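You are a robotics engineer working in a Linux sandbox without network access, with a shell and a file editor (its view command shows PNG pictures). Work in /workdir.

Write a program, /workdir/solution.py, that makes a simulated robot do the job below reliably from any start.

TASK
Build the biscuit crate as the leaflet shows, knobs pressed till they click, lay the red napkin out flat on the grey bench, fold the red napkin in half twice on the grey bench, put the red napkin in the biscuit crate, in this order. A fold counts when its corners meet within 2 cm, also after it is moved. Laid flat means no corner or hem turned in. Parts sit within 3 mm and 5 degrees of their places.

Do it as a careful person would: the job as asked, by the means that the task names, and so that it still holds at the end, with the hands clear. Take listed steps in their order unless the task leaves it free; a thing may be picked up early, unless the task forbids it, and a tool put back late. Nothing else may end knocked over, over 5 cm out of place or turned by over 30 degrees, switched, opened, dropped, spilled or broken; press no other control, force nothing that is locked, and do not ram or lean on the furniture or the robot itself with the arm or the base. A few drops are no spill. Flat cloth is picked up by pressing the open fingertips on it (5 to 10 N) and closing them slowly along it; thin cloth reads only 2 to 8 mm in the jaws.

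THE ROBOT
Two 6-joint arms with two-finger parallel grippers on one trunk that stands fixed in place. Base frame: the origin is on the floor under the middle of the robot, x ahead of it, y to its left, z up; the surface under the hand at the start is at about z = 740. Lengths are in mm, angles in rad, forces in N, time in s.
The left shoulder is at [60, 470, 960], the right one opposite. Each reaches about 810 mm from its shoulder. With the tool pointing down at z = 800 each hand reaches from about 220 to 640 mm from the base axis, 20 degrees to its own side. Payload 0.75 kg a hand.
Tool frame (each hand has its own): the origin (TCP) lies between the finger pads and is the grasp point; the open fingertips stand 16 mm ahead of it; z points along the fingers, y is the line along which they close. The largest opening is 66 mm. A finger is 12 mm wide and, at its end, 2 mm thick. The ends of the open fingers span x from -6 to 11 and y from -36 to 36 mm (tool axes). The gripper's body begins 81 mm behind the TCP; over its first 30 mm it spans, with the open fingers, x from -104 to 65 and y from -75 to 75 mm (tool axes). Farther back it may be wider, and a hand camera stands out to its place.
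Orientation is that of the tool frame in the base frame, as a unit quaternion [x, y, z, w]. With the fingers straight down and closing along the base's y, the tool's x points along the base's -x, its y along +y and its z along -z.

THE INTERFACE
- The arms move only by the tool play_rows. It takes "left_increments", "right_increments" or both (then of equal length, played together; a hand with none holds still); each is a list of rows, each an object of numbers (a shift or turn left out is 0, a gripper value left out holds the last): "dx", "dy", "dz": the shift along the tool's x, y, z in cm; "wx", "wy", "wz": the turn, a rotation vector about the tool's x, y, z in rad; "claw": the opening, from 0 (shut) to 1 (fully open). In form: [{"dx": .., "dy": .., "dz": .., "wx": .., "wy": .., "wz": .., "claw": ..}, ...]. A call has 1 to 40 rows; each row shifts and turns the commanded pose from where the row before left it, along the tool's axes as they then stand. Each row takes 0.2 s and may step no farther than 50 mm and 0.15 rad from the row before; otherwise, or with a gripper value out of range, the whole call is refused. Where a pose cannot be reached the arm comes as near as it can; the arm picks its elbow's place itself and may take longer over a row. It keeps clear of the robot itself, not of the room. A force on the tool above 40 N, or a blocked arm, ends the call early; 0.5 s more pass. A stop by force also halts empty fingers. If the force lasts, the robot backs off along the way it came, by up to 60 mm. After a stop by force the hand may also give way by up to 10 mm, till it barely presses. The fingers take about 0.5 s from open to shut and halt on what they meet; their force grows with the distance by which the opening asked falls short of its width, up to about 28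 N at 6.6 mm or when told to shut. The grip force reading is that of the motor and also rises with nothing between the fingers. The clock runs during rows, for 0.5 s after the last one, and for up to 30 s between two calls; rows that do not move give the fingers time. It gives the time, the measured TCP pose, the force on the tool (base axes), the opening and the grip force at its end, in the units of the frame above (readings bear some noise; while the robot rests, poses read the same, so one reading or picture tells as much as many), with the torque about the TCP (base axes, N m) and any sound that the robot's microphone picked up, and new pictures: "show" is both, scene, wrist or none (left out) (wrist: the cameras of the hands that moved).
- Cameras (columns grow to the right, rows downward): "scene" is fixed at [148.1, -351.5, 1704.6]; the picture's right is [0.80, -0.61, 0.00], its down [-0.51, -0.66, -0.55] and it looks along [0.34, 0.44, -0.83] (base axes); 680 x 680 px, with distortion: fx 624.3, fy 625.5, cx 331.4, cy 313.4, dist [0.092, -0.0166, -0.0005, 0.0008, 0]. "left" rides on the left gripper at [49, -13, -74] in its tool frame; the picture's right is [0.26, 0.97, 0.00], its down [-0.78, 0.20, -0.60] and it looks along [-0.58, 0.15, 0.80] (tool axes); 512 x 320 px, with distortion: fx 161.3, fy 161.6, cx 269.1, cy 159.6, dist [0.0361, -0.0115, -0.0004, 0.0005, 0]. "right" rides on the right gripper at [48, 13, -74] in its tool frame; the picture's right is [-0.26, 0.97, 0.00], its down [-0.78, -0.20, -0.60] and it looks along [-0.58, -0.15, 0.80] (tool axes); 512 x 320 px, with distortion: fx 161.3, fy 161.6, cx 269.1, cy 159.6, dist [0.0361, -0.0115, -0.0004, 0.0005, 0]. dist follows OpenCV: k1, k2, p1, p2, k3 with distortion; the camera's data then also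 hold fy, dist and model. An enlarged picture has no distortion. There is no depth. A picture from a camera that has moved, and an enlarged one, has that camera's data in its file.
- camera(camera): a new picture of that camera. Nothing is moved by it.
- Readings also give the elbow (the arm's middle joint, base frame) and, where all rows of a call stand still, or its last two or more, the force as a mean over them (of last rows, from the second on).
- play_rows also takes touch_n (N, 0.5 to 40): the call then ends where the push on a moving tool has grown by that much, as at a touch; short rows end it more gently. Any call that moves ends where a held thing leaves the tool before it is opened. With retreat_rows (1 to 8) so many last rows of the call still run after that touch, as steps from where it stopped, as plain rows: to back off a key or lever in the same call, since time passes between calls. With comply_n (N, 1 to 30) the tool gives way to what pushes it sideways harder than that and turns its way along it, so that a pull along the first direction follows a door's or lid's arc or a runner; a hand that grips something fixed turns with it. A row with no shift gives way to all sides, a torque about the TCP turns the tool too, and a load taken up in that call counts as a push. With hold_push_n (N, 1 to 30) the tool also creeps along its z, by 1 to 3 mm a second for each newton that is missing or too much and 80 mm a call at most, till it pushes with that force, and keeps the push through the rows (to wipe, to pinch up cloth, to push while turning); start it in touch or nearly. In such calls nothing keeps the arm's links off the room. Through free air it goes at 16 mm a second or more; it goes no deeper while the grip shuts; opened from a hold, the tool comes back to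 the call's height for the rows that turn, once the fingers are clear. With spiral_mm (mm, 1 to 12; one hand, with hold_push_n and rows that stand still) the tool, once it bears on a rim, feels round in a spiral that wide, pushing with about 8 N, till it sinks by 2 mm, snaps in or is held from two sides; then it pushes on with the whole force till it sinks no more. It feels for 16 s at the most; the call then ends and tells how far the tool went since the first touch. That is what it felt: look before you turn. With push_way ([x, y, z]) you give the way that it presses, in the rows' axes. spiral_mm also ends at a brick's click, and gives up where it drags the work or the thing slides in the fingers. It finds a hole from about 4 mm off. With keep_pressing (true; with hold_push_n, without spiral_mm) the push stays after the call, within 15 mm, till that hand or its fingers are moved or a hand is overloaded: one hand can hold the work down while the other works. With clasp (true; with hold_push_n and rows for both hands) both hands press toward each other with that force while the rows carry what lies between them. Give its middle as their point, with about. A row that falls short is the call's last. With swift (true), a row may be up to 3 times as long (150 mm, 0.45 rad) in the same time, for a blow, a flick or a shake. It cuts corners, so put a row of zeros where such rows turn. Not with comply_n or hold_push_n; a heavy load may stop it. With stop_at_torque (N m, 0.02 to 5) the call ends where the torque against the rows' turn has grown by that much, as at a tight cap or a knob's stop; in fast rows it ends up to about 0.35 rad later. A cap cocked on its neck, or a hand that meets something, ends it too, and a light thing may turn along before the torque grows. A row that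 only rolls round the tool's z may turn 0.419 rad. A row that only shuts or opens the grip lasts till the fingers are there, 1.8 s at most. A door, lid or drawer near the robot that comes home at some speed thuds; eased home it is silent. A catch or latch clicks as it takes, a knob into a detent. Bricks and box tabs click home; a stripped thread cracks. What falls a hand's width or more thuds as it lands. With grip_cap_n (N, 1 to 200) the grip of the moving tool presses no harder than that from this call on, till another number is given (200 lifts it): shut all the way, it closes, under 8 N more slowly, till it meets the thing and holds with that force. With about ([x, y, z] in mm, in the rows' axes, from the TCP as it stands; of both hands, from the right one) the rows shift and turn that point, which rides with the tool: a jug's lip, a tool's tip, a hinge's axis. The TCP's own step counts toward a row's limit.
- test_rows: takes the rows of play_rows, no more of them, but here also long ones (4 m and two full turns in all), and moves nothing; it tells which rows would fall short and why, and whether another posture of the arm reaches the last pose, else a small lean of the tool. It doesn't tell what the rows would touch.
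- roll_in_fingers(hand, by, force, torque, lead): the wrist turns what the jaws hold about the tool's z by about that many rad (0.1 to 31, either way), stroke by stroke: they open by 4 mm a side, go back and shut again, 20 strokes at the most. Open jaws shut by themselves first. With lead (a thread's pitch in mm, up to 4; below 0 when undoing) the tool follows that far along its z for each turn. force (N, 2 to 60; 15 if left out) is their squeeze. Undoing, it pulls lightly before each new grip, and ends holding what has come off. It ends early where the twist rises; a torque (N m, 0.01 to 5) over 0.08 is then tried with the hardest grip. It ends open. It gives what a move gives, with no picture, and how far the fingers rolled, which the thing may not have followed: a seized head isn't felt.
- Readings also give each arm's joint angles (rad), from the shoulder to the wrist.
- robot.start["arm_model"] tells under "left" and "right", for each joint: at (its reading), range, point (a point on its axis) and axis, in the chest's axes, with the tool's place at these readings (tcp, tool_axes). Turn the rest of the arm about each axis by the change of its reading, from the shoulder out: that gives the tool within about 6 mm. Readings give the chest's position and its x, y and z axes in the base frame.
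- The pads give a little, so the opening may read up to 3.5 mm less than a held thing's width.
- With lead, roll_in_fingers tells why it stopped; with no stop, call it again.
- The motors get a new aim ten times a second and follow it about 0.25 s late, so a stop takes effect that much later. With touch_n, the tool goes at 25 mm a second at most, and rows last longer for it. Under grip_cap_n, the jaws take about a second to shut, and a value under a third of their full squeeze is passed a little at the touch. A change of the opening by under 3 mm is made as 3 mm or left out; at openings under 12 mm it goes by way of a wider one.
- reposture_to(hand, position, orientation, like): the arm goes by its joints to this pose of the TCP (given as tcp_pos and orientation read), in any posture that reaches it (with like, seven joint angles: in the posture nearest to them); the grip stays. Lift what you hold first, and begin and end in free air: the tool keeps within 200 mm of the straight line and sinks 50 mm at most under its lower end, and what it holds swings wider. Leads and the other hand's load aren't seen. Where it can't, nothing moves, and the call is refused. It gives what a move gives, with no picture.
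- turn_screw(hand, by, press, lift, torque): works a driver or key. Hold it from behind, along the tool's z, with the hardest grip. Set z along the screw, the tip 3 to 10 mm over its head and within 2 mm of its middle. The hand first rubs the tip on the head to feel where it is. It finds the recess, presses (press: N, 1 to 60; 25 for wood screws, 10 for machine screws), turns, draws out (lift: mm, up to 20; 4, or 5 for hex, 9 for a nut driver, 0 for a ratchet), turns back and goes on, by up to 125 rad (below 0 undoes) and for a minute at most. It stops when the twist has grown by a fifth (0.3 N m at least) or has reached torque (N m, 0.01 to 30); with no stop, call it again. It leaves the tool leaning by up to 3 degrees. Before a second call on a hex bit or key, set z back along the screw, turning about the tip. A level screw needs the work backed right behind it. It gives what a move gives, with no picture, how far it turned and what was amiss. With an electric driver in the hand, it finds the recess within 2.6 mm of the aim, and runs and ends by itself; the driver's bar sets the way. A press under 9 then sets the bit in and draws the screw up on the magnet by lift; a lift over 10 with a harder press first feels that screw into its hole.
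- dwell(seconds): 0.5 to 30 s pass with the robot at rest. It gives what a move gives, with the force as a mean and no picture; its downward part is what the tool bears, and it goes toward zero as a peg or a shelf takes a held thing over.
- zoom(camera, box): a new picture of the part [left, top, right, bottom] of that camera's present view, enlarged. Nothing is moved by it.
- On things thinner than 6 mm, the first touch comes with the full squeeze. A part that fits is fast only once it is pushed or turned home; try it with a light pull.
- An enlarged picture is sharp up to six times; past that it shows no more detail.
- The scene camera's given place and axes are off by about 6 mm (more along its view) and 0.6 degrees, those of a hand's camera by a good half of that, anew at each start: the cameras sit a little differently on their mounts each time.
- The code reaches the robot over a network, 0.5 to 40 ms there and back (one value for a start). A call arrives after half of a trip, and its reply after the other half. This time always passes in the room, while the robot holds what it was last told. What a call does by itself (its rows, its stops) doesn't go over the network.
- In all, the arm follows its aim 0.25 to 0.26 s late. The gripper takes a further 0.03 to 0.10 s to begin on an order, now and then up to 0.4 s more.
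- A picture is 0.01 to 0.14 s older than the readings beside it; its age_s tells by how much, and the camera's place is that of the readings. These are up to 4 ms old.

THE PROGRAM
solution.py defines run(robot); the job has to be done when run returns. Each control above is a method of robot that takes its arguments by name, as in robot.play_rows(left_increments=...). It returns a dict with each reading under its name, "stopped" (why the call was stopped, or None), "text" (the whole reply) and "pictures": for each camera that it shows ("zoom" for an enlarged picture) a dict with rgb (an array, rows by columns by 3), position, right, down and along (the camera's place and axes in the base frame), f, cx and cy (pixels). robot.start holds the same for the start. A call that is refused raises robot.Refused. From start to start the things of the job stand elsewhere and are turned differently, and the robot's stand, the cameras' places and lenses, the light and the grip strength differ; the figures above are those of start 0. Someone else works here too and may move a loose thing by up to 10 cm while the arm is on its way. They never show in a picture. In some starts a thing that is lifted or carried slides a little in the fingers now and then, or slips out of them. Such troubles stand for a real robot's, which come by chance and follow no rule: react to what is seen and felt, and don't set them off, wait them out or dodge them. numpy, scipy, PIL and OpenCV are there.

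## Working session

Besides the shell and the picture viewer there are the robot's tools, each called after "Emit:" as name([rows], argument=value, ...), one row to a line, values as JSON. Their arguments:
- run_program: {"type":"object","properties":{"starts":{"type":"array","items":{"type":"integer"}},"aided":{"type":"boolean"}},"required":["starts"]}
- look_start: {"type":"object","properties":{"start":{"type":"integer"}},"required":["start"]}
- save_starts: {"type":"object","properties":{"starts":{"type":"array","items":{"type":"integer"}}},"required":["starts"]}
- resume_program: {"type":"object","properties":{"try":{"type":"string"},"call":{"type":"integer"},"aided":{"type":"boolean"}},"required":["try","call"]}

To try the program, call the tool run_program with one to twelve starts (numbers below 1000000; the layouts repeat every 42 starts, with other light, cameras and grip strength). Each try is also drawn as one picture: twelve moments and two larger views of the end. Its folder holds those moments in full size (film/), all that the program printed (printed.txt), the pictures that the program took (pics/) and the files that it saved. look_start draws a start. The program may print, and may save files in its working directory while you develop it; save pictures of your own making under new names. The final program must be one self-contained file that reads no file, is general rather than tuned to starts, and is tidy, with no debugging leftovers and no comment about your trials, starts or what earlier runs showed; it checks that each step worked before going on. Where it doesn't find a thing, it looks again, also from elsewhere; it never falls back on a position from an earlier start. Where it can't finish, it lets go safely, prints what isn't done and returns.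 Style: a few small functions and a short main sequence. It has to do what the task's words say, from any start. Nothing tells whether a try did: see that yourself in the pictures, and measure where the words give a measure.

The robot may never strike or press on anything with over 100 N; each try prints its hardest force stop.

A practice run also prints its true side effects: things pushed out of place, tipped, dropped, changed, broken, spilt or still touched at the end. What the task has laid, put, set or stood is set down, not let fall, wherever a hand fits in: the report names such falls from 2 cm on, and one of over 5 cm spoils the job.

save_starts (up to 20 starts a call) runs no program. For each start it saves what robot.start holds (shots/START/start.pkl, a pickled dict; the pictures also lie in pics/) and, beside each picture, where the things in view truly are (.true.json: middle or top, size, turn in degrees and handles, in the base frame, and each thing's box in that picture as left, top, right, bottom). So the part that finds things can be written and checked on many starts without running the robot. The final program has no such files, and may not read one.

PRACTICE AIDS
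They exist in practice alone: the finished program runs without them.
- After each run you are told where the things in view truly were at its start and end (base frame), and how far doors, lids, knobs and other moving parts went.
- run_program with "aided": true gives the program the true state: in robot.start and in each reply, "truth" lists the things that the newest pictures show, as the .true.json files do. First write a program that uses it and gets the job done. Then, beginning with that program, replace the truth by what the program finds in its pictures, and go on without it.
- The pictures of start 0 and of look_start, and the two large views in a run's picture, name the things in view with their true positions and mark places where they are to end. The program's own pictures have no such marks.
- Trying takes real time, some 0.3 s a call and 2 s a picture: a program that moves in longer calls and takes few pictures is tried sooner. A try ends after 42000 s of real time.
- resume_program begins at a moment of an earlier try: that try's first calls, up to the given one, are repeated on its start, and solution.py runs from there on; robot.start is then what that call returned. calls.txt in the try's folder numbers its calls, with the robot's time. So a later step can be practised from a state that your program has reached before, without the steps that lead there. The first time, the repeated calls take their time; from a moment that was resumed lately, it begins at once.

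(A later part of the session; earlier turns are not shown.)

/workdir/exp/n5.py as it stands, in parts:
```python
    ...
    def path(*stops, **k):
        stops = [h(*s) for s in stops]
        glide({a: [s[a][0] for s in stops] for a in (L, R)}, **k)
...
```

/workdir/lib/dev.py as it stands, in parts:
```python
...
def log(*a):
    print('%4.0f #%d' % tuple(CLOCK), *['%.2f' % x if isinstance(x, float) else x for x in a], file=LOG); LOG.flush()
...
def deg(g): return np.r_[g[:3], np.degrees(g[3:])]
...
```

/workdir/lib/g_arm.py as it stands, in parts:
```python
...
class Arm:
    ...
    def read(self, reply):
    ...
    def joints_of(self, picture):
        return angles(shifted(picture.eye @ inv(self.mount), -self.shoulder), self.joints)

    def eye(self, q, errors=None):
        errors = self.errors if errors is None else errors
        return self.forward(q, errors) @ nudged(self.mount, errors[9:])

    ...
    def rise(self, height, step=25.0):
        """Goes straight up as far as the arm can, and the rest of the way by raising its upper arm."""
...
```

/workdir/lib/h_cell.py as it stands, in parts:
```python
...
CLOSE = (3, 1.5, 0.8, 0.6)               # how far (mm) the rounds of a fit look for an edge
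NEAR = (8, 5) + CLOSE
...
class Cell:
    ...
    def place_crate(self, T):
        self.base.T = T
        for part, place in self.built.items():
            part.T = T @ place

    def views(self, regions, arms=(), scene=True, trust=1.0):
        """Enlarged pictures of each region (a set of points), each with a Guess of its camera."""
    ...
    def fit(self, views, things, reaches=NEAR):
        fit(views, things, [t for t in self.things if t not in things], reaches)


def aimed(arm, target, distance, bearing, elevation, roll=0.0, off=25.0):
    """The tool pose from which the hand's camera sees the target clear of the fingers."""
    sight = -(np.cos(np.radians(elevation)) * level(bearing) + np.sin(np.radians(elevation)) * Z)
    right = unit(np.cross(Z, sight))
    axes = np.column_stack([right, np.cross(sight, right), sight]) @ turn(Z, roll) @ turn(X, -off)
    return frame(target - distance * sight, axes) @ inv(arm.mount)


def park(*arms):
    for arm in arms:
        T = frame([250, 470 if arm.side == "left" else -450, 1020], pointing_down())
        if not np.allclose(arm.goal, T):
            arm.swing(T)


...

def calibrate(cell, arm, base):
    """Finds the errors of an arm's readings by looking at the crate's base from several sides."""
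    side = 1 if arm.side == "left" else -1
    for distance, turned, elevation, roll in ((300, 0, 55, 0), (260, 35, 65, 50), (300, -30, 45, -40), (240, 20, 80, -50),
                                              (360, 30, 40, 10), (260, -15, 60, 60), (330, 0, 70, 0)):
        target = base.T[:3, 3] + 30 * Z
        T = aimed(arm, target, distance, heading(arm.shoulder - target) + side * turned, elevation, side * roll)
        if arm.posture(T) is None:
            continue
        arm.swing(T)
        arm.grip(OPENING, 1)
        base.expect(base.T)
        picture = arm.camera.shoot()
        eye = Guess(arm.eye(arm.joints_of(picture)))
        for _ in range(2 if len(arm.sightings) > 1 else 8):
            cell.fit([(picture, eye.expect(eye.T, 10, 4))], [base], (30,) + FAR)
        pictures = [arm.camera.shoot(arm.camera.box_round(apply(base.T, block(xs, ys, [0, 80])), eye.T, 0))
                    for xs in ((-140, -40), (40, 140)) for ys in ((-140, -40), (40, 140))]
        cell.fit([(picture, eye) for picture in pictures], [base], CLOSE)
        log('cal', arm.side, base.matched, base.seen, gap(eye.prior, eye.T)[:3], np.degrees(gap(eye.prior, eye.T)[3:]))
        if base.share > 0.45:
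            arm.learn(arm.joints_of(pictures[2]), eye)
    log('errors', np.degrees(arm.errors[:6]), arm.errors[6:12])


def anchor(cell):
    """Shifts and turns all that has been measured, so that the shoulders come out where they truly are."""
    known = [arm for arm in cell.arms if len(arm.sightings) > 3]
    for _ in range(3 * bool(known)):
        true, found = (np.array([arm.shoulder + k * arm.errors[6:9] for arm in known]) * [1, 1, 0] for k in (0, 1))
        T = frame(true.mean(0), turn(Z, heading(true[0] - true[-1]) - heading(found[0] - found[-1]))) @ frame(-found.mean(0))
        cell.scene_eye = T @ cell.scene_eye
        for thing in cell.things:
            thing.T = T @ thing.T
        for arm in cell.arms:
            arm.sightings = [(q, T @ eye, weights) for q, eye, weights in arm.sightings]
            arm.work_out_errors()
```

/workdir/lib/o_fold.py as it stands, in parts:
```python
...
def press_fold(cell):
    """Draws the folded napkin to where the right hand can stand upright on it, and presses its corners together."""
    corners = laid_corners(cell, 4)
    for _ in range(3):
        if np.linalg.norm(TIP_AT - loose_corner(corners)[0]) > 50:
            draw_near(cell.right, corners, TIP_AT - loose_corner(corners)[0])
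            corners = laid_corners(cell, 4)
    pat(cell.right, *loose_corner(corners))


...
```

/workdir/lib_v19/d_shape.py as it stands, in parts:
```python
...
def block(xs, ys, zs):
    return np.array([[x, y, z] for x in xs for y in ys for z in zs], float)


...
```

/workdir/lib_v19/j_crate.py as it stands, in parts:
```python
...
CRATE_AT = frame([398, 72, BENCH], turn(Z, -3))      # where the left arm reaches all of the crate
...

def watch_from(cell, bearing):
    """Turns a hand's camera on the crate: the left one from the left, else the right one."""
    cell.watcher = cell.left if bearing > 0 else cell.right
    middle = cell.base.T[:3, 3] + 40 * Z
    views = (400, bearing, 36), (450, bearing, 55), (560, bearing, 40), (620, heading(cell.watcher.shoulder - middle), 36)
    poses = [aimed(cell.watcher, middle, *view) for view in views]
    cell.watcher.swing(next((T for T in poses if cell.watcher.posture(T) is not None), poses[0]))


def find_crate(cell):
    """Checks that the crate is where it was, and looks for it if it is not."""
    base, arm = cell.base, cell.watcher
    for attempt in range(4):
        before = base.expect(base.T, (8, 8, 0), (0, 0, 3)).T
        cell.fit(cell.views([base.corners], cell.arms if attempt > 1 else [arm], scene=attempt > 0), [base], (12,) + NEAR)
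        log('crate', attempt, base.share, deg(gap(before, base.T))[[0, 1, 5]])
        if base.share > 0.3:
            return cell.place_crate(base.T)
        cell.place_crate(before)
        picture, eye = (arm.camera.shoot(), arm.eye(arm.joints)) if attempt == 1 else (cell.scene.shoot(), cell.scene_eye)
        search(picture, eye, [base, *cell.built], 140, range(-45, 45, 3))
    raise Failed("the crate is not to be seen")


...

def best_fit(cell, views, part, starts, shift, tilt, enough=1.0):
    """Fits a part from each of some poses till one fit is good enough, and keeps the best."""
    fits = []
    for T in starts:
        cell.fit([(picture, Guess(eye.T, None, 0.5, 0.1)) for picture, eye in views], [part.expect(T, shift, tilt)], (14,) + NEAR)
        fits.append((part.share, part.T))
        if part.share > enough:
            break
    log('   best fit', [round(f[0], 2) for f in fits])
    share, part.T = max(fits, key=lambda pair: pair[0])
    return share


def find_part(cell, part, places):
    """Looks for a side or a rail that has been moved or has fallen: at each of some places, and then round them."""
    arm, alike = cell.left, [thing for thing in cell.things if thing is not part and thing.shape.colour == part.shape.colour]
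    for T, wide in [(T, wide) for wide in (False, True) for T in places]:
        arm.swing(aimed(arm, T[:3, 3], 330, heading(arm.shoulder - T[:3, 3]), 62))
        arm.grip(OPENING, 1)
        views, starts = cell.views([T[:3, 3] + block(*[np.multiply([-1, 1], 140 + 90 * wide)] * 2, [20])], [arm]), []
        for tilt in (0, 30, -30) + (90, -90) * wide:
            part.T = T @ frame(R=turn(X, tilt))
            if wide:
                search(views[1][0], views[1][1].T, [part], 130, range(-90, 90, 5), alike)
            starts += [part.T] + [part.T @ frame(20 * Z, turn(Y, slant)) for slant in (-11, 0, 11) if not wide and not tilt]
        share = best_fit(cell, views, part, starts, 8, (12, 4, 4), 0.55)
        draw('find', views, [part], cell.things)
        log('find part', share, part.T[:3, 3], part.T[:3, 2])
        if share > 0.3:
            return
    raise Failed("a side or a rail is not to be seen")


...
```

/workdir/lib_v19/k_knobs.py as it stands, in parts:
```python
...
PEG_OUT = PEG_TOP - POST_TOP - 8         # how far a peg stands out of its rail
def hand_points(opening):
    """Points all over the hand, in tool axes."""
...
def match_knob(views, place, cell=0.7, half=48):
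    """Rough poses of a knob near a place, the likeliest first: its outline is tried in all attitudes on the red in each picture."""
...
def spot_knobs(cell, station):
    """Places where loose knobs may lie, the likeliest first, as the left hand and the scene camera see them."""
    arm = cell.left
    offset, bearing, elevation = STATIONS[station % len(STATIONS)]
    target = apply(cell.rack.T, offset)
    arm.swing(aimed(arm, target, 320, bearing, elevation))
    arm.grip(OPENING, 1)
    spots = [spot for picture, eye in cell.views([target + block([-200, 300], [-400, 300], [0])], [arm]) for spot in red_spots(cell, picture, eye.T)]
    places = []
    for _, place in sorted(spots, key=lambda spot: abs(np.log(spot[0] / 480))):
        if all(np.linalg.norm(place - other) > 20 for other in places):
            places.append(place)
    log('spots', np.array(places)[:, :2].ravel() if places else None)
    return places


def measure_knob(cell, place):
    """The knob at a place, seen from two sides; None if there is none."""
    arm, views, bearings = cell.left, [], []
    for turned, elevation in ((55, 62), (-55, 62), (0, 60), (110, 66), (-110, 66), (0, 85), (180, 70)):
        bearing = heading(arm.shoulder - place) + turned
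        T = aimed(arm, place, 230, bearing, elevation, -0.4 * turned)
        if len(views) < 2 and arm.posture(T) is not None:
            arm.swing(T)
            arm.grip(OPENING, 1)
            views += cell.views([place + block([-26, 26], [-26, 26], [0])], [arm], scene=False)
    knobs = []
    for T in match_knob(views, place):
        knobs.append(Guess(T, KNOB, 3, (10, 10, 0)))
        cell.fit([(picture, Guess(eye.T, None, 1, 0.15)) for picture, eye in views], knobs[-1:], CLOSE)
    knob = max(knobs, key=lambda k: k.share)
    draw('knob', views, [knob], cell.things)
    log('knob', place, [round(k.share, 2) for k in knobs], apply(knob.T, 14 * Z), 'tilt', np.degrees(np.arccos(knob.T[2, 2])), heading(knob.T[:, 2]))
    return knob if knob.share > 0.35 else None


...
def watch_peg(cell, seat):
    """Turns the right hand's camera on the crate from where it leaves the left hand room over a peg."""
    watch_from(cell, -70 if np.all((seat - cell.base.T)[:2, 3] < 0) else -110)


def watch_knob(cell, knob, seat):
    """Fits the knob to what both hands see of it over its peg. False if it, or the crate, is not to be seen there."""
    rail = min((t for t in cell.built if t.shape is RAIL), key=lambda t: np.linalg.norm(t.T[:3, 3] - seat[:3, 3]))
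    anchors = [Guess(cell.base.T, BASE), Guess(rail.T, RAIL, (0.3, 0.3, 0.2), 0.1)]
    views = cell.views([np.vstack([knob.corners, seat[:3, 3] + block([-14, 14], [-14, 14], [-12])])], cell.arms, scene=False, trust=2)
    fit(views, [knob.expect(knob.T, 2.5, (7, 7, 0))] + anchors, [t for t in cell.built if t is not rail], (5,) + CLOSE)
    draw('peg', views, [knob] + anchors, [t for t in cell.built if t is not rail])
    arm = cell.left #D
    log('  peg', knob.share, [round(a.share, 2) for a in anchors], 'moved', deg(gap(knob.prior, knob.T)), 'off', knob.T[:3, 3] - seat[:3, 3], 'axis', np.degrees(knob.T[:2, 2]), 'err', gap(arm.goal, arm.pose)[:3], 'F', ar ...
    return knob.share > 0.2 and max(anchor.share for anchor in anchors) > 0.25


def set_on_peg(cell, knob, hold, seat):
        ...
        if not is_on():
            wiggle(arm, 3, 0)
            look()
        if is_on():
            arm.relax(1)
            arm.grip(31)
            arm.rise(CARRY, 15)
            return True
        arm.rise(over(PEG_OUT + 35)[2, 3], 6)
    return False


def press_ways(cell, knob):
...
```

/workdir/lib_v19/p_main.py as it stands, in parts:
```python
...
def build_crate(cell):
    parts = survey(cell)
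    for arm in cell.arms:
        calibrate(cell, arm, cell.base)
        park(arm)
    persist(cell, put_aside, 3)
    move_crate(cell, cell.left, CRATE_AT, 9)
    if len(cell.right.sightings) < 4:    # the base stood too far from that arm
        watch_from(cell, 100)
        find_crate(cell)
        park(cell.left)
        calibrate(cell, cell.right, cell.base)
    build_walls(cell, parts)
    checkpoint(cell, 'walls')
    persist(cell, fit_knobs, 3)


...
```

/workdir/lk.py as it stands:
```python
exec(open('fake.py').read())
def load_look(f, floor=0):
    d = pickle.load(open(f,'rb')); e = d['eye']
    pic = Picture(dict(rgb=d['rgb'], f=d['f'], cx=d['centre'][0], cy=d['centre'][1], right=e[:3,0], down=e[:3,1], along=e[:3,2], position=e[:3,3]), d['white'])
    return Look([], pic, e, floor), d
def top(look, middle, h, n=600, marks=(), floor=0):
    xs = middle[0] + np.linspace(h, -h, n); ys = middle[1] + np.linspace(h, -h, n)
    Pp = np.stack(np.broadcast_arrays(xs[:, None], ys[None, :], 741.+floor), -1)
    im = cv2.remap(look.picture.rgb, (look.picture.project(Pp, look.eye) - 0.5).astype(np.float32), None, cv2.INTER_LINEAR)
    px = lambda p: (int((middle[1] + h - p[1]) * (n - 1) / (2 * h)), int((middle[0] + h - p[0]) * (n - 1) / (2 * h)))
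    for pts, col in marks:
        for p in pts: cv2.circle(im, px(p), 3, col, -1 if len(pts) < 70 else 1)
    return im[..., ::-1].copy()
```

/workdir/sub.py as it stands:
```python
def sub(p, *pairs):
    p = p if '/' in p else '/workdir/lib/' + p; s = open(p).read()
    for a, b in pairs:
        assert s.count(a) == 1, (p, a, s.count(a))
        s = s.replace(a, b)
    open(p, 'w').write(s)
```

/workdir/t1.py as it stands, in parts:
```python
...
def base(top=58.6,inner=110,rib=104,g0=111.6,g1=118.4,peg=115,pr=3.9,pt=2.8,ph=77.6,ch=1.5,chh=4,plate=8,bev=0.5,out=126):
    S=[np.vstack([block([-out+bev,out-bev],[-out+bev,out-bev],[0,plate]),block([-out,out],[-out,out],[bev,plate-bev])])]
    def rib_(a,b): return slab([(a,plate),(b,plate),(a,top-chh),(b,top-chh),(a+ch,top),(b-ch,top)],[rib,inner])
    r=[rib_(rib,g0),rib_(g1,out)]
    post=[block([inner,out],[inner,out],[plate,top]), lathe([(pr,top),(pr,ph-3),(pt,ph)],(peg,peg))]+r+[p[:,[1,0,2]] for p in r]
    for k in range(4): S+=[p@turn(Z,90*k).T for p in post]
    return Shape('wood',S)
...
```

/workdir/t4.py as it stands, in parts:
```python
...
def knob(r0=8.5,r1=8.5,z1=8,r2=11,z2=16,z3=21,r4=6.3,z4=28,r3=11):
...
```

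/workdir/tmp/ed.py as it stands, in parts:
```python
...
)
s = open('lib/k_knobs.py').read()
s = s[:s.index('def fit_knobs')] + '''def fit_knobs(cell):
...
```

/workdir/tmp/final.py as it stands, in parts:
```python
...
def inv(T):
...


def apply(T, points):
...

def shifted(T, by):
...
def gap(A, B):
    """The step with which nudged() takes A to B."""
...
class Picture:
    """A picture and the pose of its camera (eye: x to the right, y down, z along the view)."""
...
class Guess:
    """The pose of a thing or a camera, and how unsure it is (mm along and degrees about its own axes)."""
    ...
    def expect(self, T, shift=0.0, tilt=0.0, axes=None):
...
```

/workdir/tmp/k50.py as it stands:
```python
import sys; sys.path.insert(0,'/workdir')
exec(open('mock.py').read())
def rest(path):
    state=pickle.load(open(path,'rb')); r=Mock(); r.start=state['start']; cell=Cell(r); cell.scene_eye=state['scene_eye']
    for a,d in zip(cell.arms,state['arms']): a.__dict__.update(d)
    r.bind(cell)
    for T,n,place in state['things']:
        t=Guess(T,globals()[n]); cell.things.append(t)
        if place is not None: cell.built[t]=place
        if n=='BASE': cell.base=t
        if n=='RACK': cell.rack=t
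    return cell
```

```bash
cd /workdir && cat > tmp/e.py <<'EOF'
import sys; sys.path.insert(0,'/workdir')
from sub import sub
sub('lib/p_main.py',
("""        calibrate(cell, arm, cell.base)
        park(arm)
""","""        calibrate(cell, arm)
        park(arm)
"""),
("calibrate(cell, cell.right, cell.base)","calibrate(cell, cell.right)"))
s=open('lib/h_cell.py').read()
i=s.index('def calibrate'); j=s.index('def anchor')
s=s[:i]+s[j:]+'\n\n'+s[i:j].rstrip()+'\n'
open('lib/h_cell.py','w').write(s)
sub('lib/h_cell.py',("def calibrate(cell, arm, base):","def calibrate(cell, arm):"),
("""    side = 1 if arm.side == "left" else -1
""","""    base, side = cell.base, 1 if arm.side == "left" else -1
"""),
("""    log('errors', np""","""    anchor(cell)
    log('errors', np"""))
s=open('lib/j_crate.py').read()
i=s.index('def best_fit'); j=s.index('def find_part'); bf=s[i:j]; s=s[:i]+s[j:]
s=s.replace('def find_crate',bf+'def find_crate')
open('lib/j_crate.py','w').write(s)
sub('lib/j_crate.py',
("""        cell.fit([(picture, Guess(eye.T, None, 0.5, 0.1)) for picture, eye in views], [part.expect(T, shift, tilt)], (14,) + NEAR)
""","""        part.expect(T, shift, tilt)
        cell.place_crate(cell.base.T)
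        cell.fit([(picture, Guess(eye.T, None, 0.7, 0.12)) for picture, eye in views], [part], (14,) + NEAR)
"""),
("""        before = base.expect(base.T, (8, 8, 0), (0, 0, 3)).T
        cell.fit(cell.views([base.corners], cell.arms if attempt > 1 else [arm], scene=attempt > 0), [base], (12,) + NEAR)
        log('crate', attempt, base.share, deg(gap(before, base.T))[[0, 1, 5]])
        if base.share > 0.3:
""","""        before, views = base.T, cell.views([base.corners], cell.arms if attempt > 1 else [arm], scene=attempt > 0)
        starts = [shifted(before, step) for step in block((0, -14, 14), (0, -14, 14), [0])]
        share = best_fit(cell, views, base, starts, (8, 8, 0), (0, 0, 3), 0.6)
        log('crate', attempt, share, deg(gap(before, base.T))[[0, 1, 5]])
        if share > 0.4 - 0.04 * attempt:
"""),
("def watch_from(cell, bearing):","def watch_from(cell, bearing, off=25.0):"),
("aimed(cell.watcher, middle, *view) for","aimed(cell.watcher, middle, *view, off=off) for"))
sub('lib/k_knobs.py',
("""    watch_from(cell, -70 if np.all((seat - cell.base.T)[:2, 3] < 0) else -110)
""","""    x, y = (seat - cell.base.T)[:2, 3]
    watch_from(cell, -70 if max(x, y) < 0 else -110, 36 if y > 0 else 25)
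"""),
("(0, 85), (180, 70)):","(0, 85), (85, 50), (145, 55), (180, 70)):"),
("""    knobs = []
    for T in match_knob(views, place):
""","""    if not views:
        return None
    knobs = []
    for T in match_knob(views, place):
"""),
("""    arm = cell.left

    def look():""","""    arm, place = cell.left, inv(cell.base.T) @ seat

    def look():"""),
("""        arm.rise(over(PEG_OUT + 35)[2, 3], 6)
""","""        arm.rise(over(PEG_OUT + 35)[2, 3], 6)
        find_crate(cell)
        seat = cell.base.T @ place
"""),
("""    fit(views, [knob.expect(knob.T, 2.5, (7, 7, 0))] + anchors, [t for t in cell.built if t is not rail], (5,) + CLOSE)
""","""    for _ in range(3):
        fit(views, [knob.expect(knob.T, 2.5, (7, 7, 0))] + anchors, [t for t in cell.built if t is not rail], (5,) + CLOSE)
        if knob.share > 0.6:
            break
"""))
EOF
python3 tmp/e.py; grep -n "def block" -A4 lib/d_shape.py; cat > tmp/k45.py <<'EOF'
exec(open('tmp/k50.py').read())
import glob
cell=rest(glob.glob('runs/158_start45/walls*.pkl')[0]); arm=cell.right; T0=cell.base.T
for f in sorted(glob.glob('runs/158_start45/pics/[3-6][0-9][0-9]_zoom.json')):
    d=json.load(open(f))
    if d['position'][1]>-150 or d['position'][2]>1200 or d['f']>400: continue
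    d['rgb']=cv2.imread(f[:-4]+'png')[...,::-1]
    p=Picture(d,arm.camera.white)
    cell.views=lambda *a,**k:[(p,Guess(arm.eye(arm.joints_of(p)),None,1,.15))]
    cell.place_crate(T0); t=time.time(); print(f[-13:]); 
    try: find_crate(cell)
    except Exception as e: print(e)
    print(round(time.time()-t,1))
for b in (-70,-110):
  for off in (25,36):
    cell.place_crate(CRATE_AT); watch_from(cell,b,off); print(b,off,arm.q,arm.goal[:3,3], apply(arm.goal,hand_points(66))[:,2].min())
EOF
python3 tmp/k45.py
```

```text
5:def block(xs, ys, zs):
6-    return np.array([[x, y, z] for x in xs for y in ys for z in zs], float)
7-
8-
9-def lathe(profile, at=(0, 0), sides=32):
300_zoom.json
   best fit [0.66]
crate 0 0.66 [-0.35  0.46 -0.05]
0.2
305_zoom.json
   best fit [0.68]
crate 0 0.68 [ 0.05  0.48 -0.15]
0.1
327_zoom.json
   best fit [0.75]
crate 0 0.75 [ 0.01  0.51 -0.11]
0.2
333_zoom.json
   best fit [0.73]
crate 0 0.73 [ 0.01  0.61 -0.07]
0.2
338_zoom.json
   best fit [0.74]
crate 0 0.74 [ 0.16  0.58 -0.09]
0.1
344_zoom.json
   best fit [0.72]
crate 0 0.72 [ 0.33  0.53 -0.06]
0.1
365_zoom.json
   best fit [0.59, 0.16, 0.59, 0.57, 0.08, 0.61]
crate 0 0.61 [-0.19  0.85 -0.18]
0.6
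371_zoom.json
   best fit [0.54, 0.18, 0.58, 0.37, 0.16, 0.27, 0.32, 0.11, 0.17]
crate 0 0.58 [-0.01  0.81 -0.17]
0.9
376_zoom.json
   best fit [0.62]
crate 0 0.62 [-0.08  0.46 -0.05]
0.1
382_zoom.json
   best fit [0.64]
crate 0 0.64 [-0.14  0.33  0.  ]
0.1
398_zoom.json
   best fit [0.71]
crate 0 0.71 [ 0.    0.58 -0.12]
0.1
546_zoom.json
   best fit [0.35, 0.08, 0.54, 0.6, 0.11, 0.6, 0.4, 0.07, 0.37]
crate 0 0.60 [-6.69  8.48 -1.65]
1.1
572_zoom.json
   best fit [0.31, 0.05, 0.51, 0.54, 0.13, 0.6, 0.36, 0.08, 0.37]
crate 0 0.60 [-6.67  8.61 -1.62]
1.1
631_zoom.json
   best fit [0.32, 0.17, 0.53, 0.6, 0.14, 0.6, 0.4, 0.08, 0.38]
crate 0 0.60 [-6.58  8.67 -1.6 ]
1.0
-70 25 [ 0.37  0.57  1.12  0.81  1.46 -1.91] [ 478.83 -151.04  994.54] 970.129628677286
-70 36 [ 0.33  0.57  1.15  1.    1.49 -1.99] [ 478.03 -148.84 1011.4 ] 987.1164933690826
-110 25 [ 0.72 -0.14  2.12  0.68  0.58 -1.21] [ 316.55 -150.82  994.54] 970.1296286772929
-110 36 [ 0.68 -0.19  2.22  1.11  0.49 -1.62] [ 317.35 -148.62 1011.4 ] 987.116493369084
```

```bash
cd /workdir && cat tmp/f2.py tmp/f2p.py; python3 tmp/f2.py 158; python3 tmp/f2p.py 158 0 5
```

```text
import re,numpy as np,sys,glob
np.set_printoptions(precision=0,suppress=True,linewidth=200)
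for d in sorted(glob.glob('runs/%s_*/'%sys.argv[1])):
    L=open(d+'log.txt').read().split('\n')
    for i,l in enumerate(L):
        if 'NAP apex' in l:
            a=max(j for j in range(i) if 'NAP laid2' in L[j]); b=min([j for j in range(i,len(L)) if 'NAP out' in L[j]],default=i)
            get=lambda l: np.array(eval(re.search(r'(\[\[.*\]\])',l).group(1)),float)
            C=get(L[a]); near=np.argsort(C[:,0])[:2]; far=np.argsort(C[:,0])[2:]
            E=get(L[b]); order=list(far[np.argsort(C[far,2],kind='stable')])+list(near[np.argsort(-C[near,2],kind='stable')])
            print('==',d,L[a][:11])
            for l in L[a:b+1]:
                if 'NAP' in l: print('  ',l.split('NAP')[1].split()[0].ljust(8), get(l)[order].astype(int).tolist(), l.split()[-1])
                elif re.search('far edge|SCOOPED|edges|straddle|JAM|STOP',l): print('     ',re.sub(r'array|np.float64|\s+',' ',l[10:])[:170])
exec(open('lk.py').read())
import re,sys,glob
rows=[]
for d in sorted(glob.glob('runs/%s_*/'%sys.argv[1])):
    L=open(d+'log.txt').read().split('\n')
    for i,l in enumerate(L):
        if 'NAP apex' in l:
            n=int(re.search(r'#(\d+)',l).group(1))
            num=lambda f:int(re.search(r'[pv](\d{4})_',f).group(1))
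            before=lambda pat: max((f for f in glob.glob(d+pat) if num(f)<n),key=num)
            after=lambda pat,k=0: min((f for f in glob.glob(d+pat) if num(f)>n+k),key=num)
            ims=[cv2.resize(cv2.imread(f),(320,200)) for f in (before('p*_gr.jpg'),before('p*_upr.jpg'),after('p*_downr.jpg'),after('p*_downl.jpg'))]
            m=int(re.search(r'#(\d+)',next(x for x in L[i:] if 'NAP laid4' in x)).group(1))
            look,dd=load_look(max((f for f in glob.glob(d+'v*_look.pkl') if num(f)<m),key=num))
            ims.append(top(look,(545,0),115,200))
            r=np.hstack(ims); cv2.putText(r,d[9:]+str(n),(3,14),0,0.5,(0,255,255),1); rows.append(r)
k=int(sys.argv[2]); cv2.imwrite('tmp/m.jpg',np.vstack(rows[k:k+int(sys.argv[3])]))
== runs/158_start47/ 1651 #1163 
   laid2    [[620, -84, 743], [618, -79, 748], [293, -77, 742], [286, -77, 741]] 748.00
       edges ( ([285.2, 63.3, 741. ]), -1.5998469455135607) ( ([282.5, -38.5, 741. ]), -1.5998469455135607) [285.7 63.3 741. ] [282. -38.5 741. ]
       straddle [0.2 0.6 0.1 1.6] [-0.9 0.5 0.1 1.3]
       STOP play_rows stopped in row 15 (left hand): the held thing left the tool; the commanded pose is now the measured one
       STOP play_rows stopped in row 1 (right hand): the held thing left the tool; the commanded pose is now the measured one
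       STOP play_rows stopped in row 1 (left hand): the held thing left the tool; the commanded pose is now the measured one
       SCOOPED 48 [2.3, 4.3] [2.3, 4.3] [32.7, 6.3]
   scooped  [[604, -81, 744], [601, -76, 749], [318, -75, 766], [328, -75, 757]] 787.00
   apex     [[603, -81, 744], [601, -76, 748], [520, -77, 787], [532, -76, 779]] 813.00
       far edge [623.8 53.3 741. ] [610.3 53.7 741. ]
       far edge [622.2 -47.5 741. ] [603.7 -47. 741. ]
   down     [[603, -83, 744], [600, -78, 749], [545, -76, 754], [554, -76, 744]] 782.00
   out      [[603, -83, 743], [601, -78, 746], [595, -86, 758], [587, -83, 762]] 762.00
== runs/158_start56/ 1464 #1052 
   laid2    [[628, -104, 741], [626, -104, 743], [295, -85, 745], [294, -88, 741]] 747.00
       edges ( ([289.4, 63.7, 741. ]), -2.427158906670937) ( ([286.6, -33.9, 741. ]), -2.427158906670937) [289.9 63.7 741. ] [286.1 -33.9 741. ]
       straddle [0.8 0.5 0.2 1.4] [-0. 0.3 -0.2 0.9]
       STOP play_rows stopped in row 15 (left hand): the held thing left the tool; the commanded pose is now the measured one
       STOP play_rows stopped in row 1 (right hand): the held thing left the tool; the commanded pose is now the measured one
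       STOP play_rows stopped in row 5 (right hand): the held thing left the tool; the commanded pose is now the measured one
       SCOOPED 48 [4.2, 2.7] [4.2, 2.7] [8.2, 1.1]
   scooped  [[618, -101, 741], [615, -101, 743], [328, -80, 783], [324, -78, 765]] 794.00
   apex     [[618, -101, 741], [615, -101, 743], [524, -90, 809], [522, -88, 790]] 818.00
       far edge [629.1 50.8 741. ] [616.6 51.3 741. ]
       far edge [624.2 -49.7 741. ] [611.7 -49.2 741. ]
   down     [[619, -104, 741], [616, -105, 743], [560, -94, 770], [561, -90, 753]] 783.00
   out      [[618, -106, 741], [615, -106, 742], [626, -100, 750], [605, -100, 758]] 762.00
== runs/158_start68/ 1295 #938  
   laid2    [[642, -82, 741], [635, -81, 748], [303, -78, 745], [304, -78, 741]] 748.00
       edges ( ([284.5, 59.4, 741. ]), 0.028715051689374667) ( ([285.5, -38.9, 741. ]), 0.028715051689374667) [285. 59.4 741. ] [286. -38.9 741. ]
       straddle [0.4 0.8 0. 1.4] [ 0.3 0.8 -0. 1.6]
       JAM left 8.60
       STOP play_rows stopped in row 1 (left hand): the force on the tool passed its limit at 52 N (the readings are from after the stop); the commanded pose is now the mea
       STOP play_rows stopped in row 2 (left hand): the held thing left the tool; the commanded pose is now the measured one
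       SCOOPED 48 [2.4, 3.5] [2.2, 3.5] [24.7, 5.3]
   scooped  [[629, -79, 741], [619, -80, 748], [332, -73, 765], [329, -74, 758]] 791.00
   apex     [[629, -79, 741], [619, -80, 748], [540, -72, 784], [538, -72, 778]] 818.00
       far edge [623.7 61.6 741. ] [607.2 61.5 741. ]
       far edge [624.7 -40.7 741. ] [611.2 -40.7 741. ]
   down     [[629, -80, 741], [619, -80, 749], [574, -70, 749], [573, -70, 745]] 786.00
   out      [[629, -80, 741], [621, -81, 744], [636, -75, 750], [628, -75, 759]] 761.00
== runs/158_start68/ 2010 #1344 
   laid2    [[643, -86, 741], [639, -84, 742], [307, -71, 749], [312, -71, 747]] 749.00
       edges ( ([287.4, 64.8, 741. ]), -1.605663074854791) ( ([287.4, -33.2, 741. ]), -1.605663074854791) [288.9 64.7 741. ] [286.9 -33.2 741. ]
       straddle [ 0.6 0.6 -0.1 1.3] [ 0.3 0.7 -0.1 1.4]
       JAM left 9.50
       JAM right 7.80
       STOP play_rows stopped in row 4 (right hand): the held thing left the tool; the commanded pose is now the measured one
       SCOOPED 48 [11.6, 7.8] [12.7, 2.4] [7.5, 24.6]
   scooped  [[632, -82, 741], [627, -80, 742], [353, -72, 796], [350, -59, 783]] 798.00
   apex     [[632, -82, 741], [627, -80, 742], [541, -78, 817], [544, -67, 803]] 820.00
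       far edge [626.3 57.8 741. ] [614.9 58.1 741. ]
       far edge [623.3 -45.2 741. ] [613.8 -44.9 741. ]
   down     [[639, -81, 741], [635, -78, 742], [576, -78, 780], [584, -68, 767]] 786.00
   out      [[638, -81, 741], [634, -79, 742], [653, -70, 741], [622, -78, 743]] 770.00
== runs/158_start71/  956 #749  
   laid2    [[598, -102, 741], [599, -101, 741], [269, -80, 744], [270, -83, 741]] 749.00
       edges ( ([289.3, 65.4, 741. ]), -3.713808249209952) ( ([282.4, -33.9, 741. ]), -3.713808249209952) [289.8 65.3 741. ] [280.9 -33.8 741. ]
       straddle [1.2 0.7 0.1 1.3] [0.9 0.4 0.1 1.3]
       JAM left 9.10
       STOP play_rows stopped in row 2 (left hand): the force on the tool passed its limit at 69 N (the readings are from after the stop); the commanded pose is now the mea
       STOP play_rows stopped in row 6 (right hand): the held thing left the tool; the commanded pose is now the measured one
       SCOOPED 48 [2.5, 2.5] [2.5, 2.8] [15.6, 1.5]
   scooped  [[584, -102, 741], [588, -100, 741], [306, -75, 800], [308, -74, 776]] 800.00
   apex     [[585, -102, 741], [588, -100, 741], [513, -89, 824], [508, -85, 801]] 824.00
       far edge [624. 43.1 741. ] [612.5 43.9 741. ]
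       far edge [618.1 -55.2 741. ] [604.7 -54.3 741. ]
   down     [[593, -99, 741], [596, -98, 741], [544, -96, 783], [547, -88, 762]] 784.00
   out      [[610, -99, 744], [610, -95, 741], [616, -106, 752], [580, -93, 760]] 769.00
== runs/158_start71/ 1535 #1063 
   laid2    [[602, -102, 741], [606, -97, 743], [278, -90, 752], [274, -87, 741]] 752.00
       edges ( ([286.7, 54.8, 741. ]), -1.5154612270614662) ( ([282.3, -40.8, 741. ]), -1.5154612270614662) [288.2 54.8 741. ] [283.8 -40.8 741. ]
       straddle [ 1.5 0.3 -0.3 0.9] [ 0.9 0.6 -0.2 1.3]
       STOP play_rows stopped in row 1 (right hand): the force on the tool passed its limit at 49 N (the readings are from after the stop); the commanded pose is now the me
       SCOOPED 48 [3.6, 5.5] [3.5, 5.2] [3.9, 7.5]
   scooped  [[588, -102, 741], [592, -97, 742], [299, -78, 783], [299, -79, 764]] 783.00
   apex     [[588, -102, 741], [591, -97, 743], [499, -85, 804], [500, -85, 787]] 808.00
       far edge [623.4 47.4 741. ] [609.9 47.8 741. ]
       far edge [622.9 -51.3 741. ] [604.4 -50.8 741. ]
   down     [[587, -102, 741], [591, -98, 743], [533, -87, 770], [535, -87, 756]] 777.00
   out      [[590, -104, 741], [594, -100, 742], [597, -95, 744], [585, -97, 750]] 758.00
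== runs/158_start74/ 1202 #879  
   laid2    [[616, -92, 750], [619, -92, 752], [286, -65, 744], [285, -63, 741]] 752.00
       edges ( ([294.1, 82.5, 741. ]), -4.863549537997228) ( ([286.4, -17.8, 741. ]), -4.863549537997228) [293.6 82.5 741. ] [287.9 -17.9 741. ]
       straddle [ 1.1 0.5 -0.2 1.1] [1.1 0.9 0.2 1.9]
       STOP play_rows stopped in row 15 (right hand): the held thing left the tool; the commanded pose is now the measured one
       STOP play_rows stopped in row 1 (left hand): the held thing left the tool; the commanded pose is now the measured one
       SCOOPED 48 [3.2, 4.7] [2.9, 4.7] [12.8, 7.2]
   scooped  [[596, -92, 750], [590, -99, 750], [319, -56, 788], [309, -55, 767]] 797.00
   apex     [[596, -92, 750], [589, -99, 750], [518, -79, 804], [515, -79, 783]] 815.00
       far edge [631.6 53.8 741. ] [612.2 55.4 741. ]
       far edge [626. -46.7 741. ] [601.6 -44.6 741. ]
   down     [[596, -92, 750], [589, -99, 749], [540, -82, 766], [537, -77, 750]] 779.00
   out      [[597, -94, 746], [590, -100, 747], [611, -84, 748], [599, -88, 746]] 762.00
== runs/158_start78/ 1086 #841  
   laid2    [[626, -91, 741], [629, -90, 741], [298, -70, 742], [295, -71, 741]] 745.00
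       edges ( ([290.5, 73.7, 741. ]), -3.33662622137904) ( ([287.7, -25.1, 741. ]), -3.33662622137904) [291. 73.6 741. ] [288.2 -25.2 741. ]
       straddle [ 0.5 0.5 -0. 1.4] [0.1 0.7 0.4 1.8]
       STOP play_rows stopped in row 1 (right hand): the force on the tool passed its limit at 50 N (the readings are from after the stop); the commanded pose is now the me
       SCOOPED 48 [4.3, 4.3] [4.1, 4.3] [9.6, 5.8]
   scooped  [[612, -85, 741], [616, -84, 741], [324, -67, 778], [318, -62, 774]] 780.00
   apex     [[612, -85, 741], [616, -84, 741], [520, -82, 792], [515, -76, 787]] 806.00
       far edge [628.5 56. 741. ] [613. 56.9 741. ]
       far edge [623.5 -46.7 741. ] [610. -45.9 741. ]
   down     [[612, -86, 741], [616, -85, 741], [554, -84, 758], [551, -77, 752]] 775.00
   out      [[614, -87, 742], [618, -86, 741], [613, -86, 745], [612, -86, 752]] 760.00
== runs/158_start78/ 1964 #1336 
   laid2    [[625, -88, 741], [627, -87, 741], [299, -73, 751], [301, -70, 748]] 752.00
       edges ( ([288.7, 71.7, 741. ]), -2.837870842034891) ( ([288.2, -26.3, 741. ]), -2.837870842034891) [288.2 71.7 741. ] [287.7 -26.3 741. ]
       straddle [ 0.7 0.2 -0.1 1. ] [0.3 0.8 0.1 1.5]
       JAM left 6.50
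       STOP play_rows stopped in row 1 (right hand): the force on the tool passed its limit at 44 N (the readings are from after the stop); the commanded pose is now the me
       JAM right 9.60
       STOP play_rows stopped in row 1 (right hand): the force on the tool passed its limit at 59 N (the readings are from after the stop); the commanded pose is now the me
       STOP play_rows stopped in row 1 (right hand): the force on the tool passed its limit at 47 N (the readings are from after the stop); the commanded pose is now the me
       SCOOPED 48 [4.6, 6.5] [4.8, 3.4] [7.4, 12.0]
   scooped  [[612, -86, 741], [614, -84, 741], [323, -59, 798], [311, -54, 770]] 798.00
   apex     [[612, -86, 741], [614, -84, 741], [515, -75, 814], [507, -68, 788]] 814.00
       far edge [625.5 56.5 741. ] [613. 57.2 741. ]
       far edge [621.8 -44.4 741. ] [609.3 -43.8 741. ]
   down     [[614, -85, 741], [616, -83, 741], [550, -78, 776], [542, -63, 750]] 777.00
   out      [[632, -83, 741], [633, -81, 741], [628, -82, 748], [612, -83, 758]] 764.00
== runs/158_start83/ 1317 #1032 
   laid2    [[626, -70, 746], [626, -72, 746], [295, -60, 742], [295, -59, 741]] 749.00
       edges ( ([284., 66., 741.]), -2.810541930160712) ( ([281. , -35.3, 741. ]), -2.810541930160712) [285.5 65.9 741. ] [285.5 -35.5 741. ]
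       straddle [ 0.7 0.2 -0.1 1.2] [-2.6 0.5 0.2 1.5]
       JAM left 9.70
       SCOOPED 48 [10.3, 5.1] [4.9, 4.9] [8.0, 7.1]
   scooped  [[610, -75, 745], [614, -72, 746], [324, -56, 773], [331, -58, 766]] 786.00
   apex     [[610, -75, 745], [614, -72, 746], [514, -68, 795], [529, -71, 789]] 814.00
       far edge [624.7 49.8 741. ] [609.3 50.5 741. ]
       far edge [619.7 -52.4 741. ] [608.2 -51.8 741. ]
   down     [[610, -75, 745], [614, -72, 746], [552, -69, 756], [565, -73, 752]] 781.00
   out      [[610, -74, 745], [614, -73, 746], [622, -81, 755], [611, -81, 754]] 759.00
```

View /workdir/tmp/m.jpg

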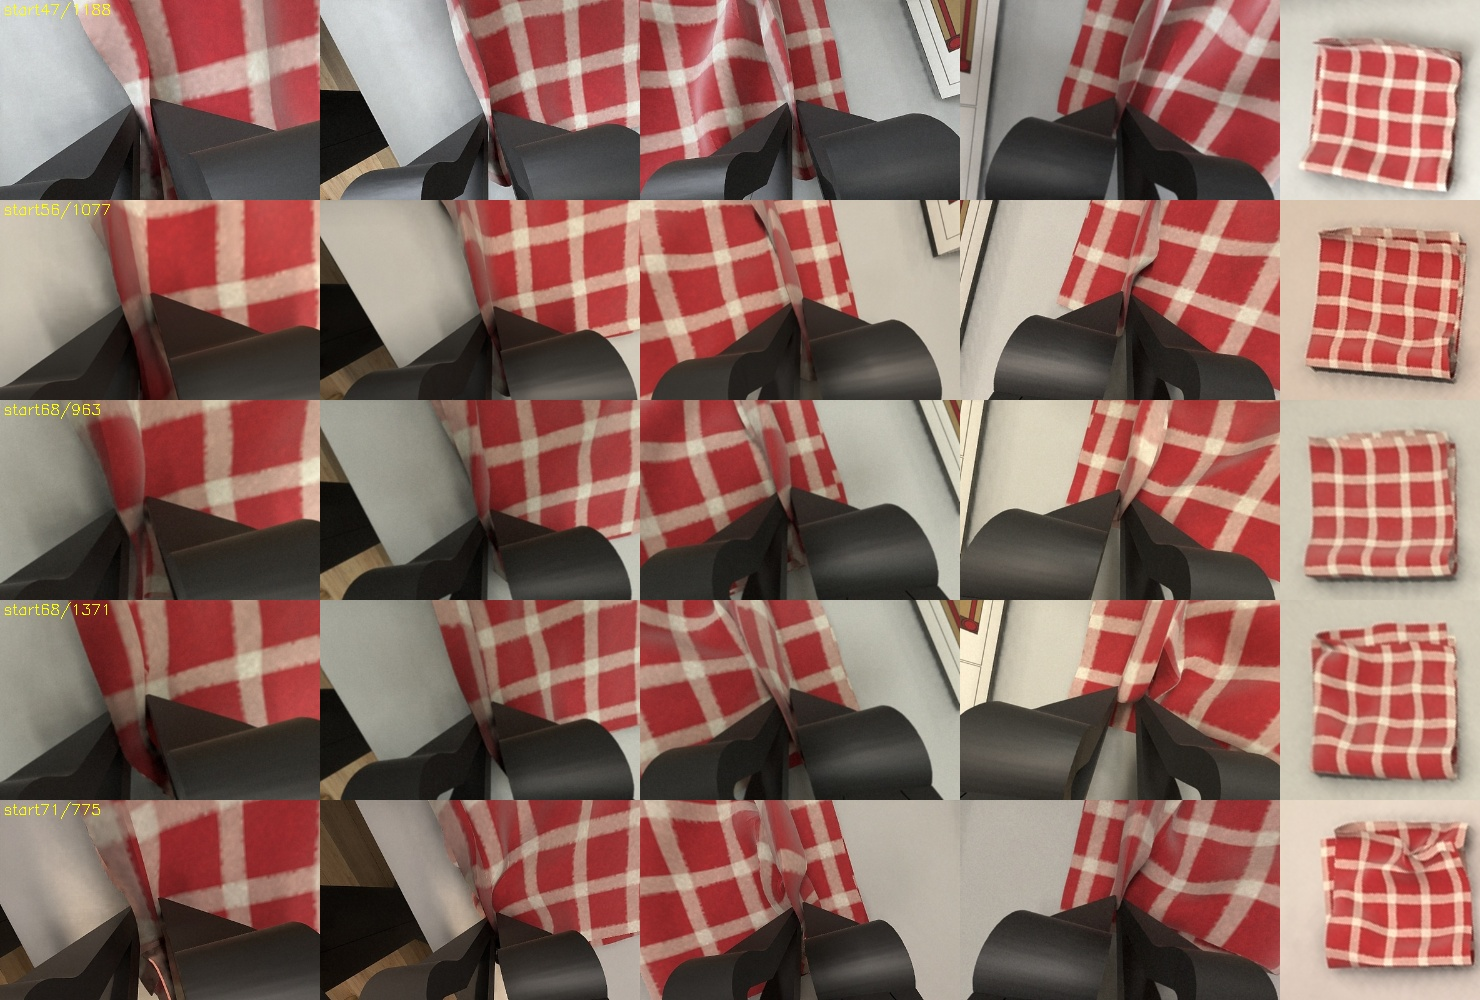

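```bash
cd /workdir && cat tmp/lays.py; python3 tmp/lays.py 158
```

```text
import sys,re,glob,cv2,numpy as np
run=sys.argv[1]; ims=[]
for d in sorted(glob.glob(f'runs/{run}_start*'), key=lambda s:int(s.split('start')[1])):
    L=open(d+'/log.txt').read().split('\n'); fs=sorted(glob.glob(d+'/v*_look.jpg')); kind=''
    for i,l in enumerate(L):
        if ' take hem ' in l and ' inf ' not in l: kind='hem'
        if ' KITE ' in l: kind='kite'
        if ' lay out' in l:
            nx=[m for m in L[i:] if 'NAP round' in m]
            if not nx: continue
            c=int(re.search(r'#(\d+)',nx[0]).group(1))
            f=[f for f in fs if int(f.split('/v')[1][:4])<c][-1]
            im=cv2.imread(f); im=cv2.resize(im[40:290,40:290],(250,250))
            cv2.putText(im,d.split('start')[1]+' #%d '%c+kind+' '+nx[0].split()[-2],(2,12),0,0.42,(255,0,0),1); ims.append(im)
while len(ims)%7: ims.append(np.zeros_like(ims[0]))
cv2.imwrite('tmp/m.jpg',np.vstack([np.hstack(ims[i:i+7]) for i in range(0,len(ims),7)]))
```

```bash
cd /workdir && python3 -c "
import cv2
im=cv2.imread('tmp/m.jpg'); print(im.shape)
h=im.shape[0]//250; k=(h+1)//2
import numpy as np
cv2.imwrite('tmp/m1.jpg',im[:k*250]); cv2.imwrite('tmp/m2.jpg',im[k*250:])"; for d in runs/158_*; do echo -n "${d#runs/158_start}: "; awk '/CHECKPOINT|RETRY|STOWED/{printf "[%s %s] ",$1,$4} / KITE /{printf "k%d ",$4} / take hem /{printf ($5=="inf"?"hx ":"h ")} / span$/{printf "T "} / lay out/{printf "L "} /NAP smooth/{printf "S "} /NAP round/{printf "(%s:%s) ",$1,$(NF-1)} END{print ""}' $d/log.txt; done
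```

```text
(3000, 1750, 3)
45: [334 walls] [803 built] [837 room] (845:0.35) k385 T L L (1001:0.98) S [1037 flat] [1085 once] [1275 stow_napkin] (1293:0.50) k261 k326 k388 T L L (1554:0.88) h (1596:0.88) h L (1657:0.98) S h L (1748:0.97) S h L (1848:0.99) S [1884 flat] [1931 once] [2120 stow_napkin] 
47: [418 walls] [867 built] [901 room] (909:0.19) k264 k318 k388 T L L (1169:0.34) k123 (1236:0.17) k301 k349 T L L (1474:0.84) h L (1530:0.99) S [1566 flat] [1611 once] [1704 stow_napkin] (1716:0.26) k109 (1785:0.18) k267 k334 k390 T L L [2043 stow_napkin] 
50: [359 walls] 
53: [165 <lambda>] [333 <lambda>] [354 <lambda>] [371 <lambda>] [377 built] [407 make_room] [443 room] (451:0.17) k176 (525:0.30) k241 k363 k177 (688:0.40) (734:0.40) k121 (832:0.21) k237 k339 T L L (1071:0.72) k208 (1147:0.35) k387 k387 T L L (1336:0.94) h (1366:0.94) h (1396:0.94) h (1426:0.94) h (1456:0.94) h (1485:0.94) k382 k387 T L L (1672:0.91) h L (1746:0.97) h (1799:0.97) h L (1870:1.00) h L (1942:1.00) h L (2011:1.00) k365 T L L [2151 stow_napkin] 
56: [341 walls] [720 built] [751 room] (758:0.23) k271 k338 T L L (1001:0.63) h L (1057:0.54) k261 k389 T L L (1261:0.82) h (1274:0.82) h L (1330:0.99) S [1364 flat] [1408 once] [1555 twice] [1581 ahead] [1662 over] [1704 stow_napkin] [1713 stow_napkin] (1807:0.31) k255 k361 T L L (2002:0.75) h L [2055 stow_napkin] 
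61: [403 walls] [671 built] [705 room] (712:0.19) k177 (779:0.18) k172 (851:0.20) k221 k377 T L L (1071:0.82) h (1110:0.82) h L (1165:0.96) h L (1220:0.99) S [1253 flat] [1300 once] [1304 stow_napkin] (1316:0.51) k298 k260 k250 k342 T L L (1622:0.72) h L (1678:0.47) k247 k358 T L L (1877:0.69) hx (1877:0.69) hx (1877:0.69) hx (1877:0.69) hx (1877:0.69) hx (1877:0.69) k289 k302 k390 T L L [2142 stow_napkin] 
64: [376 walls] [716 built] [754 room] (770:0.27) k344 T L k371 T L k358 T L L (1146:0.59) k371 T L L (1321:0.74) h L (1397:0.84) h (1460:0.82) h L (1530:0.85) h (1576:0.86) h L (1662:0.90) k352 T L L (1838:0.79) h L (1913:0.99) S h [2017 stow_napkin] 
68: [333 walls] [686 built] [718 room] (726:0.24) k230 k391 T L L (966:0.82) h L (1028:0.99) S [1066 flat] (1104:0.87) h L (1168:0.99) S [1206 flat] [1252 once] [1400 twice] [1427 ahead] [1530 over] [1574 stow_napkin] (1671:0.24) k349 T L L (1824:0.82) h L (1881:1.00) S [1919 flat] [1968 once] [2076 stow_napkin] 
71: [330 walls] [573 built] [605 room] (617:0.33) k361 T L L (769:0.74) h L (823:0.98) S [856 flat] [899 once] [1010 stow_napkin] (1022:0.25) k107 (1090:0.18) k328 k331 k377 T L L (1348:0.85) h L (1402:0.98) S [1434 flat] [1479 once] [1638 twice] [1665 ahead] [1746 over] [1789 stow_napkin] (1883:0.21) k298 k284 k380 T L L [2131 stow_napkin] 
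74: [338 walls] [630 built] [668 room] (677:0.25) k269 k286 k299 k371 T L L (996:0.81) h (1036:0.82) h L (1093:0.99) S [1125 flat] [1169 once] [1249 stow_napkin] (1258:0.26) k112 (1319:0.18) k301 (1451:0.23) k319 k374 T L L (1659:0.82) h L (1713:1.00) S [1745 flat] [1789 once] [1794 stow_napkin] (1803:0.52) k250 k284 k392 T L L [2059 stow_napkin] 
78: [340 walls] [731 built] [762 room] (766:0.36) k351 T L L (920:0.71) h L (977:1.00) S [1010 flat] [1053 once] [1175 twice] [1202 ahead] [1278 over] [1320 ] [1320 stow_napkin] (1412:0.24) k268 k317 k327 k357 T L L (1759:0.74) h (1799:0.74) h L (1854:0.99) S [1886 flat] [1930 once] [2021 stow_napkin] 
83: [498 walls] [933 built] [968 room] (980:0.25) k216 k382 L (1136:0.90) h L (1197:0.99) S [1232 flat] [1277 once] [1413 twice] [1440 ahead] [1519 over] [1562 ] 
```

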